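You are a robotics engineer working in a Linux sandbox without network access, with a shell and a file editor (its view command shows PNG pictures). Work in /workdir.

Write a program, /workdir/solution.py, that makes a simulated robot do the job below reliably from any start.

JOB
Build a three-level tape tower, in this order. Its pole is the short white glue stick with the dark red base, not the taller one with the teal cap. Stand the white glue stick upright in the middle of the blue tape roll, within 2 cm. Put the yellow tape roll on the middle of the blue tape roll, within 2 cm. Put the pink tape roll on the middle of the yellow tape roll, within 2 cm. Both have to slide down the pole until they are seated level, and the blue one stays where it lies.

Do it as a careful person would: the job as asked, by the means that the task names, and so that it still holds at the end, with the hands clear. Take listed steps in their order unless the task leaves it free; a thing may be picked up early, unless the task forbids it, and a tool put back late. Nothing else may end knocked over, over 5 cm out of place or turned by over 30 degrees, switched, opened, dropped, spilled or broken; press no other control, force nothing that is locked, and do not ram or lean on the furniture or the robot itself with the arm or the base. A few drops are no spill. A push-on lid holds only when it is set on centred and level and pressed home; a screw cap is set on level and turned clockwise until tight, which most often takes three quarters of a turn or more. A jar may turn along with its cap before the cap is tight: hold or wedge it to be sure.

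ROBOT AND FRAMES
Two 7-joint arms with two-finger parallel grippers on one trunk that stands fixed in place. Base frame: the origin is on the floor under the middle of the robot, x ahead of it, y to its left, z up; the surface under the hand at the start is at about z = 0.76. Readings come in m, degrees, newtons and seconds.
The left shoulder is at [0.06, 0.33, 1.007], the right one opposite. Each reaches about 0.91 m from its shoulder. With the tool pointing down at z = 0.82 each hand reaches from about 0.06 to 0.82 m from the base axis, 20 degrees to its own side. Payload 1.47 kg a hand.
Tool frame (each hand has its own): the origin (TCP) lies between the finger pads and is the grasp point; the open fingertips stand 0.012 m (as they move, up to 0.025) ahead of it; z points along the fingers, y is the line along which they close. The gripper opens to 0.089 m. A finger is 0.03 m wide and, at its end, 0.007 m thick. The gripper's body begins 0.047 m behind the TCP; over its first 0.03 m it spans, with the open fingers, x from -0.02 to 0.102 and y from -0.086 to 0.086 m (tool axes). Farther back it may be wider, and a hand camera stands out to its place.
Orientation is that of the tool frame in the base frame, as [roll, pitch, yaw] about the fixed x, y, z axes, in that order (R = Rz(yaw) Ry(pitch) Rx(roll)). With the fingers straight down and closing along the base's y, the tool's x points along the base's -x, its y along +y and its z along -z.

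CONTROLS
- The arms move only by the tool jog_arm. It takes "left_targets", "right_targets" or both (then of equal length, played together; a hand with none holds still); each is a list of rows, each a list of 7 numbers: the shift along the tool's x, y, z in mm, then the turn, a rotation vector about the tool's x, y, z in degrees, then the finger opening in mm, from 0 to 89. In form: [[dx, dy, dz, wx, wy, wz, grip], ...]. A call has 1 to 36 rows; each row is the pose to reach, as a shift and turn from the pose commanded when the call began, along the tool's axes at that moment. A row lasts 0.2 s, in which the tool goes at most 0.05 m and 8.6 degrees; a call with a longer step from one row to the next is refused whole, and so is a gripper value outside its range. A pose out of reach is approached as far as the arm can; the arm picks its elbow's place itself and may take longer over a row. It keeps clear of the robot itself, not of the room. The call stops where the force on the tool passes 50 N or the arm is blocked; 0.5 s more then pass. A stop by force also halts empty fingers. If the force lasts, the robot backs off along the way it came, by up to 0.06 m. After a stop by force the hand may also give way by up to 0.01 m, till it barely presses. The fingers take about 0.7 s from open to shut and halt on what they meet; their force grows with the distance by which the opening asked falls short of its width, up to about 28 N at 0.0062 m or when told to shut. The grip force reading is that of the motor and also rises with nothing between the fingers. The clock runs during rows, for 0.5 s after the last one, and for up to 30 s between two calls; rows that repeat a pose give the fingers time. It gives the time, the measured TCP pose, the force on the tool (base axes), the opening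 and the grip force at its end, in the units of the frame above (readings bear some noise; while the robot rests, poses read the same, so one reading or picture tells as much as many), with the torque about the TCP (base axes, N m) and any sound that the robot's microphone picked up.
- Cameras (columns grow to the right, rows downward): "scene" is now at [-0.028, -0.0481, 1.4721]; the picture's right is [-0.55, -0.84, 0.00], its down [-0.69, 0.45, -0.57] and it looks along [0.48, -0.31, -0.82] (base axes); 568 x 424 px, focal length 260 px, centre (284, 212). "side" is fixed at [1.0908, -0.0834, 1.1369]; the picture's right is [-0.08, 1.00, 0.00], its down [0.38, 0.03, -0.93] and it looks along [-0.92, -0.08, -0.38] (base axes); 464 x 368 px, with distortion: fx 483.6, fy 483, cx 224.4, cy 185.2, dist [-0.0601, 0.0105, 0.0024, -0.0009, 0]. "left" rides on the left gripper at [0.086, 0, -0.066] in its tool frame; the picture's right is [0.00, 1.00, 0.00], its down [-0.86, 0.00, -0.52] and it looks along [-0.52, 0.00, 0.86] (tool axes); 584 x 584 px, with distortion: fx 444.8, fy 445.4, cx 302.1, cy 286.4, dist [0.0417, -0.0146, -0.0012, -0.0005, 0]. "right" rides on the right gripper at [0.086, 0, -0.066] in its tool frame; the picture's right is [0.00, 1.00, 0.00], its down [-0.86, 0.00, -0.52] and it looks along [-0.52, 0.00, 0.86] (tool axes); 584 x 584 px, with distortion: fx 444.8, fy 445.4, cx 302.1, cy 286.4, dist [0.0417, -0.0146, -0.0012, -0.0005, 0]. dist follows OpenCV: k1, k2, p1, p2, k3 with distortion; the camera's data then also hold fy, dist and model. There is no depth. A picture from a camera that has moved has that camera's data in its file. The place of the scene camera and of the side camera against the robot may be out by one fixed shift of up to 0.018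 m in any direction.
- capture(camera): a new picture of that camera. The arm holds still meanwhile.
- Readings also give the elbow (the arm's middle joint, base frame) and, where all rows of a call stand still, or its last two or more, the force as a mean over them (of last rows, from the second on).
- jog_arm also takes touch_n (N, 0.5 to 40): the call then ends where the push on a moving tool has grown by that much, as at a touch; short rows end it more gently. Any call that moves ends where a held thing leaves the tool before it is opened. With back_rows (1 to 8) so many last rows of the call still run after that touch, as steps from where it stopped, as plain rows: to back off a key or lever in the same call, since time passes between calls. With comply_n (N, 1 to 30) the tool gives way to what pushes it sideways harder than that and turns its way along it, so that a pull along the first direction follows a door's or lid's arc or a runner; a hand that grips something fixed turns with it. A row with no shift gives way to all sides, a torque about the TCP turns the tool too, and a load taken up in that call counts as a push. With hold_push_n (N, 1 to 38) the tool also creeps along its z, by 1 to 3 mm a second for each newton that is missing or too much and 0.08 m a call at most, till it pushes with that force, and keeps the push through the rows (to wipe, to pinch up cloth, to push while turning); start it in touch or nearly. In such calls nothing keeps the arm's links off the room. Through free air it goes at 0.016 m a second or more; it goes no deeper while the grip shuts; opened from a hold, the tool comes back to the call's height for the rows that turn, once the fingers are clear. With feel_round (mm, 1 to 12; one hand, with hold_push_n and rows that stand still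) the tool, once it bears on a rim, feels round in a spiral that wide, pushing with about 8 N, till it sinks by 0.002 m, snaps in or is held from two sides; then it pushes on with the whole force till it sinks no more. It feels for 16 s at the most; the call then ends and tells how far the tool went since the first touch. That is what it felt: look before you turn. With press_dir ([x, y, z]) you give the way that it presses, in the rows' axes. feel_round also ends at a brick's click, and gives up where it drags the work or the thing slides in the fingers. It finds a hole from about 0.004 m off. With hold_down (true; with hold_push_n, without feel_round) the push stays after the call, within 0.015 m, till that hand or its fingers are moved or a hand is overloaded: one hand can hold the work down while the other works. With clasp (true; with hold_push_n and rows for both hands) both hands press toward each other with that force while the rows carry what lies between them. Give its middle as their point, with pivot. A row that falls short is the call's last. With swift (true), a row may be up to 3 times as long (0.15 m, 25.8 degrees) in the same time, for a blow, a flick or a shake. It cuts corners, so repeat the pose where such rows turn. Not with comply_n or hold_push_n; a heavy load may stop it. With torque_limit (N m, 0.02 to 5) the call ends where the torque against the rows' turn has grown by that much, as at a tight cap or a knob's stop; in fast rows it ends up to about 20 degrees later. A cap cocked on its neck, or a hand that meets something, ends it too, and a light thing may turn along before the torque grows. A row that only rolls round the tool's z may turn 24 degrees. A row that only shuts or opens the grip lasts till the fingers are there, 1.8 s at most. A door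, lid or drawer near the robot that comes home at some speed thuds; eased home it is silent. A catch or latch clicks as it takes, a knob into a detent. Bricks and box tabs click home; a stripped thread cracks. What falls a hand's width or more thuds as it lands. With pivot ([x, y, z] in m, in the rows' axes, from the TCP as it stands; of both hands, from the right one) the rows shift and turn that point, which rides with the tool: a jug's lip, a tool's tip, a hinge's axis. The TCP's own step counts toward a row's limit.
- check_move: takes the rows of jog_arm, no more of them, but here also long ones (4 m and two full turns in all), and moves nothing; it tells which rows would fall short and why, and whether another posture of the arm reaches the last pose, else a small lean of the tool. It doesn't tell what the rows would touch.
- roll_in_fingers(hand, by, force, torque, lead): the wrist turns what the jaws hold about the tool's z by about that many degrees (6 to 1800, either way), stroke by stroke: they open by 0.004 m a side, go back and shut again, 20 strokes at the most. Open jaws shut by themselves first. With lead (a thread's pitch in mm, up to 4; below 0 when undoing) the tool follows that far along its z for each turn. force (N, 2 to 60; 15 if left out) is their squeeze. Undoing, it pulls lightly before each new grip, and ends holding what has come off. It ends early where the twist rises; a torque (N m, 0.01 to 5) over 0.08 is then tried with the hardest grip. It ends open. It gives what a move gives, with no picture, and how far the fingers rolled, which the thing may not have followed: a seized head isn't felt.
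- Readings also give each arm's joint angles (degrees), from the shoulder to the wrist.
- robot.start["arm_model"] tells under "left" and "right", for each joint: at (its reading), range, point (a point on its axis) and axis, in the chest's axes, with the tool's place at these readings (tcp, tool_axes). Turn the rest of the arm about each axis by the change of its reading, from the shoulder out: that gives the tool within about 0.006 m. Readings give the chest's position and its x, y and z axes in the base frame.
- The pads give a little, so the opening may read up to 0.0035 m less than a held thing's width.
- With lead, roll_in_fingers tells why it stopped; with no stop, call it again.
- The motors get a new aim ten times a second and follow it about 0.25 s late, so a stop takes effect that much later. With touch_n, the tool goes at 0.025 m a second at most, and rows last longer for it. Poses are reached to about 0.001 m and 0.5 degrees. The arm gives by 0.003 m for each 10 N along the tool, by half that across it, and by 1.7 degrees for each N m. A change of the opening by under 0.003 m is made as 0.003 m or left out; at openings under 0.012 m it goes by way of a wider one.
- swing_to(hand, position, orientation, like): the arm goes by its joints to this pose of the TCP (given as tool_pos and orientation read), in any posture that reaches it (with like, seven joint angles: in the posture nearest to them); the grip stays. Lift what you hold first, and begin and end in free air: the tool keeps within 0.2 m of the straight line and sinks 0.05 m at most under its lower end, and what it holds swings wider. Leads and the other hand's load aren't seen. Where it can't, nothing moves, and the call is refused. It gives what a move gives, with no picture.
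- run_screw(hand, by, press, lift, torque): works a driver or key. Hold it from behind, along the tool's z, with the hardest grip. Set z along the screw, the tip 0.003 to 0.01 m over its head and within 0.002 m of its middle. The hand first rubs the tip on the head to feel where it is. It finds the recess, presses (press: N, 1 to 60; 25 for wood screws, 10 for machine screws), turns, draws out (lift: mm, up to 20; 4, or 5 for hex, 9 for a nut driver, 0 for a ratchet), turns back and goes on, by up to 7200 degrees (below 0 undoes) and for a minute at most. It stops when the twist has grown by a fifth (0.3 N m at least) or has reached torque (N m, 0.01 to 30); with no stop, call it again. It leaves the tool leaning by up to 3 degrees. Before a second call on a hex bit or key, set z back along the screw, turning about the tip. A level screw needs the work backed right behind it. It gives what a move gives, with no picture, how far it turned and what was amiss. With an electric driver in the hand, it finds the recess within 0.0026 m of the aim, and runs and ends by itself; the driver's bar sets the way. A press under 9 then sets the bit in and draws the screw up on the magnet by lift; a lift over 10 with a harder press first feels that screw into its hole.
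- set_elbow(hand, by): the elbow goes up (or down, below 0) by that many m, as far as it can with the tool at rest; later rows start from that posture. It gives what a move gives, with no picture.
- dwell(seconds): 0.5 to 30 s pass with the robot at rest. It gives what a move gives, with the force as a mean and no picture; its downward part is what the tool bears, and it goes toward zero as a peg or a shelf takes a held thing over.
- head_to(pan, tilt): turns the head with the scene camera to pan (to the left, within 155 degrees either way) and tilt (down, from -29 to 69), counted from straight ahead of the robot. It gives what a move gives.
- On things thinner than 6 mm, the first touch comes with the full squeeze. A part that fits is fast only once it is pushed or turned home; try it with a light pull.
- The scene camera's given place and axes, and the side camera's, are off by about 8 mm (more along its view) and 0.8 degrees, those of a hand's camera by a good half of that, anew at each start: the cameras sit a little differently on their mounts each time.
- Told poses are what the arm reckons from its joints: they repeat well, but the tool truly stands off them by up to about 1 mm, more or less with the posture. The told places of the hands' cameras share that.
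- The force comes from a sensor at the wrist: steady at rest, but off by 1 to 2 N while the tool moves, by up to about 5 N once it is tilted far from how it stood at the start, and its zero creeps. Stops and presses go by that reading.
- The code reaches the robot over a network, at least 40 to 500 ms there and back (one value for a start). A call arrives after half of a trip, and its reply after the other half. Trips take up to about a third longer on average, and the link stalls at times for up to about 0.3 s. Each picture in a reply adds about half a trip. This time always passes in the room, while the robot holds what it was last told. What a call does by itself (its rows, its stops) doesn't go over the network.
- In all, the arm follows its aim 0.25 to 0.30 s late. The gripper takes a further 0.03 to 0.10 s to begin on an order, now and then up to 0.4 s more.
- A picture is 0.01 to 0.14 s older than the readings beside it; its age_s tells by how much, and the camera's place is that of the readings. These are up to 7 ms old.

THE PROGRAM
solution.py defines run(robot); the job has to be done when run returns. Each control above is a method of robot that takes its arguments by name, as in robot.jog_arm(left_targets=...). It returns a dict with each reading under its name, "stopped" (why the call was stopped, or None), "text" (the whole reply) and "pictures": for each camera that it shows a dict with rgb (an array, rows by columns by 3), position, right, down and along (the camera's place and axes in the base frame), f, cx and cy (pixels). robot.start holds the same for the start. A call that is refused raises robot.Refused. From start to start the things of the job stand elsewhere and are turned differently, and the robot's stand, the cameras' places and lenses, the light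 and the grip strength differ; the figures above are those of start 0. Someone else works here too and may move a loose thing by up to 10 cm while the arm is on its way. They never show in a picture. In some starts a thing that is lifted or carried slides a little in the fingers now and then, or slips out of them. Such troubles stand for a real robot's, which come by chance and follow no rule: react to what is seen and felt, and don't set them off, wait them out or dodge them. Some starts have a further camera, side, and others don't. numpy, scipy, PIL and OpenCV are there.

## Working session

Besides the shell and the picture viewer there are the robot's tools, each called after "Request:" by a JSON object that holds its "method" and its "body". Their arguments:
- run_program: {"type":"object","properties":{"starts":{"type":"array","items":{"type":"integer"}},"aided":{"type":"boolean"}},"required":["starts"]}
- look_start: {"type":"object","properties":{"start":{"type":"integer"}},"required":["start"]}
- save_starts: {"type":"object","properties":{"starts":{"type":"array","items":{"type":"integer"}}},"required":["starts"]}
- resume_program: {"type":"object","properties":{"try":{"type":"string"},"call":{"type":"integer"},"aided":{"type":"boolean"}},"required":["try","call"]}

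Start 0 reads:
time_s: 0.0
left_tool_pos: [0.3904, 0.0271, 1.0632]
left_orientation: [180.0, 0.0, -180.0]
left_ft_force: [0.0, 0.0, 0.0]
left_moment: [0.0, 0.0, 0.0]
left_opening: 0.0889
left_grasp_force: 0.0
left_joint angles: [40.7, -6.1, 1.7, 107.8, 0.2, 78.3, -137.7]
left_elbow: [0.075, 0.3151, 1.3039]
right_tool_pos: [0.3877, -0.3043, 1.0636]
right_orientation: [179.8, 0.0, 179.9]
right_ft_force: [0.0, 0.0, 0.0]
right_moment: [0.0, 0.0, 0.0]
right_opening: 0.0889
right_grasp_force: 0.0
right_joint angles: [73.6, -49.8, -44.7, 126.0, -32.5, 93.3, -141.1]
right_elbow: [0.0391, -0.5319, 1.225]
chest position: [0.0001, 0.0002, 1.007]
chest axes: [[1.0, -0.0002, 0.0], [0.0002, 1.0, 0.0], [0.0, 0.0, 1.0]]
head pan, tilt: [-33.0, 55.1]
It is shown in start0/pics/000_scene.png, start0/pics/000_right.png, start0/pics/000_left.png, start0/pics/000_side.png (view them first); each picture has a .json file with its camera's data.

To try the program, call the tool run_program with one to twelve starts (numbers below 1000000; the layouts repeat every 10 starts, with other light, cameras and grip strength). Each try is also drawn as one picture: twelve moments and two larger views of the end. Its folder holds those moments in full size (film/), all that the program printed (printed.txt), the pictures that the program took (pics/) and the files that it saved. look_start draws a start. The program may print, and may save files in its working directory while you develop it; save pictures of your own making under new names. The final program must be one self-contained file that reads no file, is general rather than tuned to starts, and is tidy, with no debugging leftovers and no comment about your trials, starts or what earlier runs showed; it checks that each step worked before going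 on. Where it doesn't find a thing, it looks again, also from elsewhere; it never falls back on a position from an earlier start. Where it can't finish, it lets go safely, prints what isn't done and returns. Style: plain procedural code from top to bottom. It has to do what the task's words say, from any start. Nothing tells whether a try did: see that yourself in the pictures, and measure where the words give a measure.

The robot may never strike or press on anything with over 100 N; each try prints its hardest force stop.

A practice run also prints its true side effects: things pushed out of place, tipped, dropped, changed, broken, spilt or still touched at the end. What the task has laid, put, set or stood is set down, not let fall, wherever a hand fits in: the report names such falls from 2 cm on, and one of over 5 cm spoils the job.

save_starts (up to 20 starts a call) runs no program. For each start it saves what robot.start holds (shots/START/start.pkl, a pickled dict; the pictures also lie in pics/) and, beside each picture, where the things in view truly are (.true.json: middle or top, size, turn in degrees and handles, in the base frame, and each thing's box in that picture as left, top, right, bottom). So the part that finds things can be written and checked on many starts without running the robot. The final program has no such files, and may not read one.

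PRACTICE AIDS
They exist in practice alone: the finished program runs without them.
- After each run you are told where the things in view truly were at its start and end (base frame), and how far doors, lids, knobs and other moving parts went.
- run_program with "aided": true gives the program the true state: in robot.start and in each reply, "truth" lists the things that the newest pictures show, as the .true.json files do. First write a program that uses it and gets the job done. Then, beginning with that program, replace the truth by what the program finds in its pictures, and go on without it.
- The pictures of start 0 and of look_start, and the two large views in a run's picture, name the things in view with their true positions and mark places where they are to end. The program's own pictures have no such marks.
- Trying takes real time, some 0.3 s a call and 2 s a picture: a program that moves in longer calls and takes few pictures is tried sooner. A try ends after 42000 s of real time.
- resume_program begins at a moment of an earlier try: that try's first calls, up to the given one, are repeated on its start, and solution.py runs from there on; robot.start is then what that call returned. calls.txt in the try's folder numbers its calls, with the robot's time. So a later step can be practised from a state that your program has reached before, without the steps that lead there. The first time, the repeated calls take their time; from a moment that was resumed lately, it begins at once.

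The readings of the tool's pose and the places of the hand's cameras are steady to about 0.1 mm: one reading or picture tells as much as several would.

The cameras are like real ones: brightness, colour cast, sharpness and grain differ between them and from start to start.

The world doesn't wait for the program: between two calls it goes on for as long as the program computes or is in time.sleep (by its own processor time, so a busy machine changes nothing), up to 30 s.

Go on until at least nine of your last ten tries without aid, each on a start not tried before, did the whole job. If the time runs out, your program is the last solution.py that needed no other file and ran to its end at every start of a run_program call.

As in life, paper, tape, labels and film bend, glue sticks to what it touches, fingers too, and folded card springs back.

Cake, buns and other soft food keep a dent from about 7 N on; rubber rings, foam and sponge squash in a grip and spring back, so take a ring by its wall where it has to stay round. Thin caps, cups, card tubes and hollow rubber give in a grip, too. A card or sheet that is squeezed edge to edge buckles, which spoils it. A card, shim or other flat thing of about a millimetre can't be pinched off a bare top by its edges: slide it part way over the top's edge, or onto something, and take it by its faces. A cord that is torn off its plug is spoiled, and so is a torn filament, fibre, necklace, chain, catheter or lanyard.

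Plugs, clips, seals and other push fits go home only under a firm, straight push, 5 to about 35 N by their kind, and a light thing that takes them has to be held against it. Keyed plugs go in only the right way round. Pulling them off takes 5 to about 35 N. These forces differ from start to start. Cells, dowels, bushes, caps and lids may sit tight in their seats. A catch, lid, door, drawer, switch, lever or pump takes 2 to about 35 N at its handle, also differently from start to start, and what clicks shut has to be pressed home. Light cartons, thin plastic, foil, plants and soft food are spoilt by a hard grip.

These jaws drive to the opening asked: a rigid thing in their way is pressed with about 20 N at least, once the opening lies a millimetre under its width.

```bash
cd /workdir && ls -laR . | head -50 && for f in start0/pics/*.json; do echo $f; cat $f; echo; done; nproc; python3 -c "import cv2, scipy, numpy; print(cv2.__version__, scipy.__version__, numpy.__version__)"
```

```text
.:
total 16
drwxr-xr-x  4 agent agent 4096 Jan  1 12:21 .
drwxr-xr-x 22 root  root  4096 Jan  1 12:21 ..
drwxr-xr-x  2 agent agent 4096 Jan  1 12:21 pics
drwxr-xr-x  3 agent agent 4096 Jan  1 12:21 start0

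./pics:
total 8
drwxr-xr-x 2 agent agent 4096 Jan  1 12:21 .
drwxr-xr-x 4 agent agent 4096 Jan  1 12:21 ..

./start0:
total 12
drwxr-xr-x 3 agent agent 4096 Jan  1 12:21 .
drwxr-xr-x 4 agent agent 4096 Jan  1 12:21 ..
drwxr-xr-x 2 agent agent 4096 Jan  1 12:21 pics

./start0/pics:
total 1412
drwxr-xr-x 2 agent agent   4096 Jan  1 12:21 .
drwxr-xr-x 3 agent agent   4096 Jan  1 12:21 ..
-rw-r--r-- 1 agent agent    270 Jan  1  1970 000_left.json
-rw-r--r-- 1 agent agent 408087 Jan  1  1970 000_left.png
-rw-r--r-- 1 agent agent    276 Jan  1  1970 000_right.json
-rw-r--r-- 1 agent agent 357000 Jan  1  1970 000_right.png
-rw-r--r-- 1 agent agent    199 Jan  1  1970 000_scene.json
-rw-r--r-- 1 agent agent 385926 Jan  1  1970 000_scene.png
-rw-r--r-- 1 agent agent    278 Jan  1  1970 000_side.json
-rw-r--r-- 1 agent agent 261203 Jan  1  1970 000_side.png
start0/pics/000_left.json
{"position": [0.3044, 0.027, 1.1296], "right": [-0.0, 1.0, -0.0], "down": [0.8561, 0.0001, 0.5168], "along": [0.5168, -0.0001, -0.8561], "f": 444.8, "cx": 302.1, "cy": 286.4, "fy": 445.4, "dist": [0.0417, -0.0146, -0.0012, -0.0005, 0], "model": "radial", "age_s": 0.116}
start0/pics/000_right.json
{"position": [0.3018, -0.3047, 1.1288], "right": [0.0022, 1.0, 0.0026], "down": [0.8561, -0.0032, 0.5169], "along": [0.5169, 0.0011, -0.8561], "f": 444.8, "cx": 302.1, "cy": 286.4, "fy": 445.4, "dist": [0.0417, -0.0146, -0.0012, -0.0005, 0], "model": "radial", "age_s": 0.115}
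start0/pics/000_scene.json
{"position": [-0.028, -0.0481, 1.4721], "right": [-0.545, -0.8384, 0.0], "down": [-0.6879, 0.4472, -0.5716], "along": [0.4793, -0.3115, -0.8205], "f": 259.8, "cx": 284.0, "cy": 212.0, "age_s": 0.122}
start0/pics/000_side.json
{"position": [1.0908, -0.0834, 1.1369], "right": [-0.0845, 0.9964, 0.0], "down": [0.3764, 0.0319, -0.9259], "along": [-0.9226, -0.0782, -0.3777], "f": 483.6, "cx": 224.4, "cy": 185.2, "fy": 483.0, "dist": [-0.0601, 0.0105, 0.0024, -0.0009, 0], "model": "radial", "age_s": 0.111}
2
4.12.0 1.16.1 2.3.5
```

View /workdir/start0/pics/000_scene.png

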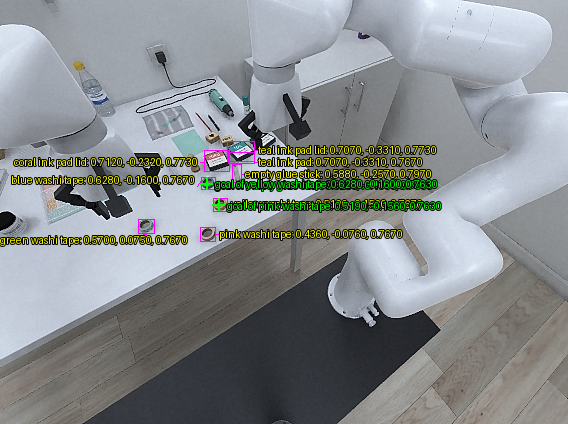

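View /workdir/start0/pics/000_right.png

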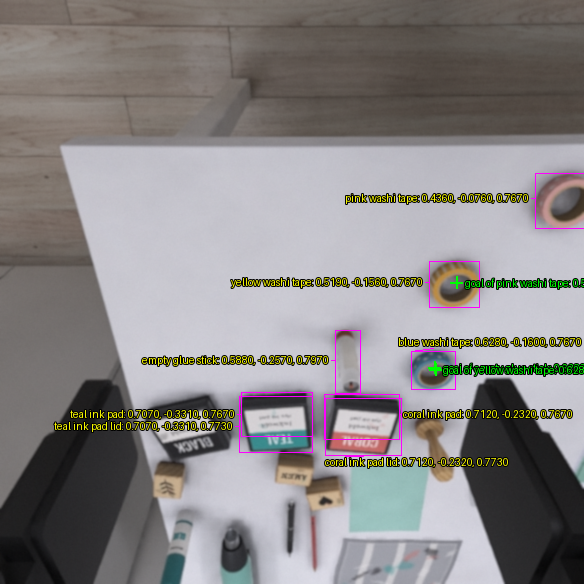

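View /workdir/start0/pics/000_left.png

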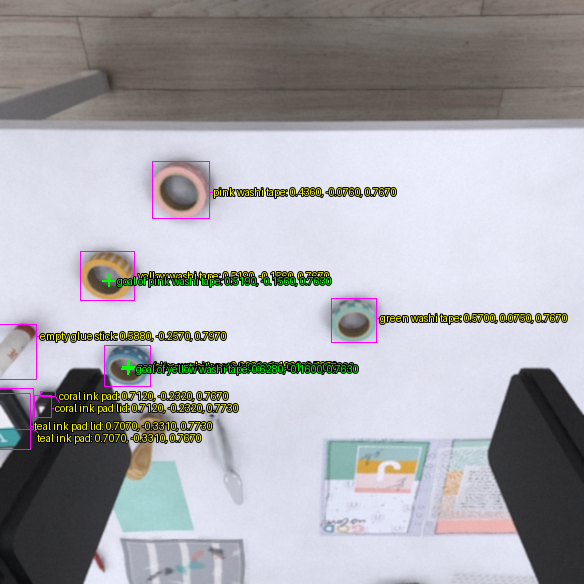

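View /workdir/start0/pics/000_side.png

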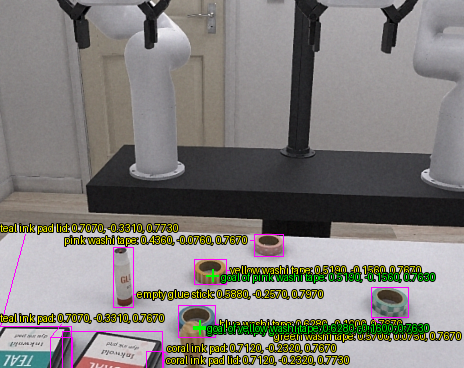

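Request:
{"method": "save_starts", "body": {"starts": [0,1,2,3,4,5,6,7,8,9,10,11,12,13,14,15,16,17,18,19]}}

```text
shots/0: start.pkl, pics/000_scene.true.json, pics/000_right.true.json, pics/000_left.true.json, pics/000_side.true.json
shots/1: start.pkl, pics/000_scene.true.json, pics/000_right.true.json, pics/000_left.true.json, pics/000_side.true.json
shots/2: start.pkl, pics/000_scene.true.json, pics/000_right.true.json, pics/000_left.true.json, pics/000_side.true.json
shots/3: start.pkl, pics/000_scene.true.json, pics/000_right.true.json, pics/000_left.true.json, pics/000_side.true.json
shots/4: start.pkl, pics/000_scene.true.json, pics/000_right.true.json, pics/000_left.true.json, pics/000_side.true.json
shots/5: start.pkl, pics/000_scene.true.json, pics/000_right.true.json, pics/000_left.true.json, pics/000_side.true.json
shots/6: start.pkl, pics/000_scene.true.json, pics/000_right.true.json, pics/000_left.true.json, pics/000_side.true.json
shots/7: start.pkl, pics/000_scene.true.json, pics/000_right.true.json, pics/000_left.true.json, pics/000_side.true.json
shots/8: start.pkl, pics/000_scene.true.json, pics/000_right.true.json, pics/000_left.true.json, pics/000_side.true.json
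shots/9: start.pkl, pics/000_scene.true.json, pics/000_right.true.json, pics/000_left.true.json, pics/000_side.true.json
shots/10: start.pkl, pics/000_scene.true.json, pics/000_right.true.json, pics/000_left.true.json, pics/000_side.true.json
shots/11: start.pkl, pics/000_scene.true.json, pics/000_right.true.json, pics/000_left.true.json, pics/000_side.true.json
shots/12: start.pkl, pics/000_scene.true.json, pics/000_right.true.json, pics/000_left.true.json, pics/000_side.true.json
shots/13: start.pkl, pics/000_scene.true.json, pics/000_right.true.json, pics/000_left.true.json, pics/000_side.true.json
shots/14: start.pkl, pics/000_scene.true.json, pics/000_right.true.json, pics/000_left.true.json, pics/000_side.true.json
shots/15: start.pkl, pics/000_scene.true.json, pics/000_right.true.json, pics/000_left.true.json, pics/000_side.true.json
shots/16: start.pkl, pics/000_scene.true.json, pics/000_right.true.json, pics/000_left.true.json, pics/000_side.true.json
shots/17: start.pkl, pics/000_scene.true.json, pics/000_right.true.json, pics/000_left.true.json, pics/000_side.true.json
shots/18: start.pkl, pics/000_scene.true.json, pics/000_right.true.json, pics/000_left.true.json, pics/000_side.true.json
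shots/19: start.pkl, pics/000_scene.true.json, pics/000_right.true.json, pics/000_left.true.json, pics/000_side.true.json
```

```bash
cd /workdir && ls -R shots/0 && cat shots/0/pics/000_right.true.json && python3 -c "
import pickle
s=pickle.load(open('shots/0/start.pkl','rb'))
for k,v in s.items():
    if k=='pictures':
        for c,p in v.items():
            print(c,{a:(b.shape if hasattr(b,'shape') and b.ndim>1 else b) for a,b in p.items()})
    else: print(k,repr(v))
"
```

```text
shots/0:
pics
start.pkl

shots/0/pics:
000_left.json
000_left.png
000_left.true.json
000_right.json
000_right.png
000_right.true.json
000_scene.json
000_scene.png
000_scene.true.json
000_side.json
000_side.png
000_side.true.json
{"time_s": 0.0, "things": [{"name": "empty glue stick", "centre": [0.588, -0.257, 0.797], "size": [0.019, 0.019, 0.074], "yaw": 156.0, "tilt": 0, "foot_top_z": [0.76, 0.834], "box": [335, 330, 360, 393]}, {"name": "yellow washi tape", "centre": [0.519, -0.156, 0.767], "size": [0.045, 0.045, 0.017], "yaw": -119.0, "tilt": 0, "foot_top_z": [0.759, 0.776], "box": [429, 261, 479, 307]}, {"name": "blue washi tape", "centre": [0.628, -0.16, 0.767], "size": [0.045, 0.045, 0.017], "yaw": -90.0, "tilt": 0, "foot_top_z": [0.759, 0.776], "box": [411, 351, 455, 389]}, {"name": "pink washi tape", "centre": [0.436, -0.076, 0.767], "size": [0.045, 0.045, 0.017], "yaw": 11.0, "tilt": 0, "foot_top_z": [0.759, 0.776], "box": [535, 173, 597, 228]}, {"name": "green washi tape", "centre": [0.57, 0.075, 0.767], "size": [0.045, 0.045, 0.017], "yaw": -90.0, "tilt": 0, "foot_top_z": [0.759, 0.776]}, {"name": "teal ink pad lid", "centre": [0.707, -0.331, 0.773], "size": [0.076, 0.076, 0.012], "yaw": -85.0, "tilt": 0, "foot_top_z": [0.767, 0.779], "box": [239, 396, 312, 452]}, {"name": "teal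 ink pad", "centre": [0.707, -0.331, 0.767], "size": [0.076, 0.076, 0.014], "yaw": -85.0, "tilt": 0, "foot_top_z": [0.76, 0.774], "box": [241, 392, 312, 436]}, {"name": "coral ink pad lid", "centre": [0.712, -0.232, 0.773], "size": [0.076, 0.076, 0.012], "yaw": -97.0, "tilt": 0, "foot_top_z": [0.767, 0.779], "box": [325, 398, 401, 455]}, {"name": "coral ink pad", "centre": [0.712, -0.232, 0.767], "size": [0.076, 0.076, 0.014], "yaw": -97.0, "tilt": 0, "foot_top_z": [0.76, 0.774], "box": [324, 394, 399, 439]}]}stopped None
text 'time_s: 0.0\nleft_tool_pos: [0.3904, 0.0271, 1.0632]\nleft_orientation: [180.0, 0.0, -180.0]\nleft_ft_force: [0.0, 0.0, 0.0]\nleft_moment: [0.0, 0.0, 0.0]\nleft_opening: 0.0889\nleft_grasp_force: 0.0\nleft_joint angles: [40.7, -6.1, 1.7, 107.8, 0.2, 78.3, -137.7]\nleft_elbow: [0.075, 0.3151, 1.3039]\nright_tool_pos: [0.3877, -0.3043, 1.0636]\nright_orientation: [179.8, 0.0, 179.9]\nright_ft_force: [0.0, 0.0, 0.0]\nright_moment: [0.0, 0.0, 0.0]\nright_opening: 0.0889\nright_grasp_force: 0.0\nright_joint angles: [73.6, -49.8, -44.7, 126.0, -32.5, 93.3, -141.1]\nright_elbow: [0.0391, -0.5319, 1.225]\nchest position: [0.0001, 0.0002, 1.007]\nchest axes: [[1.0, -0.0002, 0.0], [0.0002, 1.0, 0.0], [0.0, 0.0, 1.0]]\nhead pan, tilt: [-33.0, 55.1]'
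time_s 0.0
left_tool_pos [0.3904, 0.0271, 1.0632]
left_orientation [180.0, 0.0, -180.0]
left_ft_force [0.0, 0.0, 0.0]
left_moment [0.0, 0.0, 0.0]
left_opening 0.0889
left_grasp_force 0.0
left_joint angles [40.7, -6.1, 1.7, 107.8, 0.2, 78.3, -137.7]
left_elbow [0.075, 0.3151, 1.3039]
right_tool_pos [0.3877, -0.3043, 1.0636]
right_orientation [179.8, 0.0, 179.9]
right_ft_force [0.0, 0.0, 0.0]
right_moment [0.0, 0.0, 0.0]
right_opening 0.0889
right_grasp_force 0.0
right_joint angles [73.6, -49.8, -44.7, 126.0, -32.5, 93.3, -141.1]
right_elbow [0.0391, -0.5319, 1.225]
chest position [0.0001, 0.0002, 1.007]
chest axes [[1.0, -0.0002, 0.0], [0.0002, 1.0, 0.0], [0.0, 0.0, 1.0]]
head pan, tilt [-33.0, 55.1]
scene {'position': array([-0.028 , -0.0481,  1.4721]), 'right': array([-0.545 , -0.8384,  0.    ]), 'down': array([-0.6879,  0.4472, -0.5716]), 'along': array([ 0.4793, -0.3115, -0.8205]), 'f': 259.8, 'cx': 284.0, 'cy': 212.0, 'age_s': 0.122, 'rgb': (424, 568, 3)}
right {'position': array([ 0.3018, -0.3047,  1.1288]), 'right': array([0.0022, 1.    , 0.0026]), 'down': array([ 0.8561, -0.0032,  0.5169]), 'along': array([ 0.5169,  0.0011, -0.8561]), 'f': 444.8, 'cx': 302.1, 'cy': 286.4, 'fy': 445.4, 'dist': array([ 0.0417, -0.0146, -0.0012, -0.0005,  0.    ]), 'model': 'radial', 'age_s': 0.115, 'rgb': (584, 584, 3)}
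left {'position': array([0.3044, 0.027 , 1.1296]), 'right': array([-0.,  1., -0.]), 'down': array([8.561e-01, 1.000e-04, 5.168e-01]), 'along': array([ 5.168e-01, -1.000e-04, -8.561e-01]), 'f': 444.8, 'cx': 302.1, 'cy': 286.4, 'fy': 445.4, 'dist': array([ 0.0417, -0.0146, -0.0012, -0.0005,  0.    ]), 'model': 'radial', 'age_s': 0.116, 'rgb': (584, 584, 3)}
side {'position': array([ 1.0908, -0.0834,  1.1369]), 'right': array([-0.0845,  0.9964,  0.    ]), 'down': array([ 0.3764,  0.0319, -0.9259]), 'along': array([-0.9226, -0.0782, -0.3777]), 'f': 483.6, 'cx': 224.4, 'cy': 185.2, 'fy': 483.0, 'dist': array([-0.0601,  0.0105,  0.0024, -0.0009,  0.    ]), 'model': 'radial', 'age_s': 0.111, 'rgb': (368, 464, 3)}
arm_model {'left': {'at': [40.7, -6.1, 1.68, 107.85, 0.18, 78.25, -137.67], 'range': [[-175.0, 175.0], [-116.0, 118.0], [-175.0, 175.0], [-3.0, 181.0], [-175.0, 175.0], [-95.0, 178.0], [-175.0, 175.0]], 'point': [[0.06, 0.33, 0.0], [0.06, 0.33, 0.0], [0.0364, 0.3503, 0.2913], [0.0749, 0.3151, 0.2969], [0.3343, 0.0785, 0.303], [0.3343, 0.0785, 0.303], [0.3905, 0.0273, 0.206]], 'axis': [[0.0, 0.0, -1.0], [0.6521, 0.7581, 0.0], [0.0806, -0.0693, -0.9943], [0.6739, 0.7388, 0.0031], [-0.7238, 0.6593, 0.2036], [0.6734, 0.7392, 0.0], [0.0, -0.0001, 1.0]], 'slides': [False, False, False, False, False, False, False], 'tcp': [0.3905, 0.0273, 0.0562], 'tool_axes': [[-1.0, 0.0, 0.0], [0.0, 1.0, 0.0001], [0.0, 0.0001, -1.0]]}, 'right': {'at': [73.59, -49.78, -44.74, 125.98, -32.45, 93.3, -141.06], 'range': [[-175.0, 175.0], [-116.0, 118.0], [-175.0, 175.0], [-3.0, 181.0], [-175.0, 175.0], [-95.0, 178.0], [-175.0, 175.0]], 'point': [[0.06, -0.33, 0.0], [0.06, -0.33, 0.0], [-0.0032, -0.5446, 0.1892], [0.0391, -0.5319, 0.2177], [0.3286, -0.3527, 0.3032], [0.3286, -0.3527, 0.3032], [0.3879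, -0.3048, 0.2064]], 'axis': [[0.0, 0.0, 1.0], [-0.9593, 0.2824, 0.0], [-0.2157, -0.7325, 0.6458], [-0.553, 0.6367, 0.5375], [0.778, 0.6255, 0.0594], [-0.6267, 0.7792, 0.0022], [0.0001, 0.0029, -1.0]], 'slides': [False, False, False, False, False, False, False], 'tcp': [0.3879, -0.3043, 0.0566], 'tool_axes': [[-1.0, 0.0023, -0.0001], [0.0023, 1.0, 0.0029], [0.0001, 0.0029, -1.0]]}}
```

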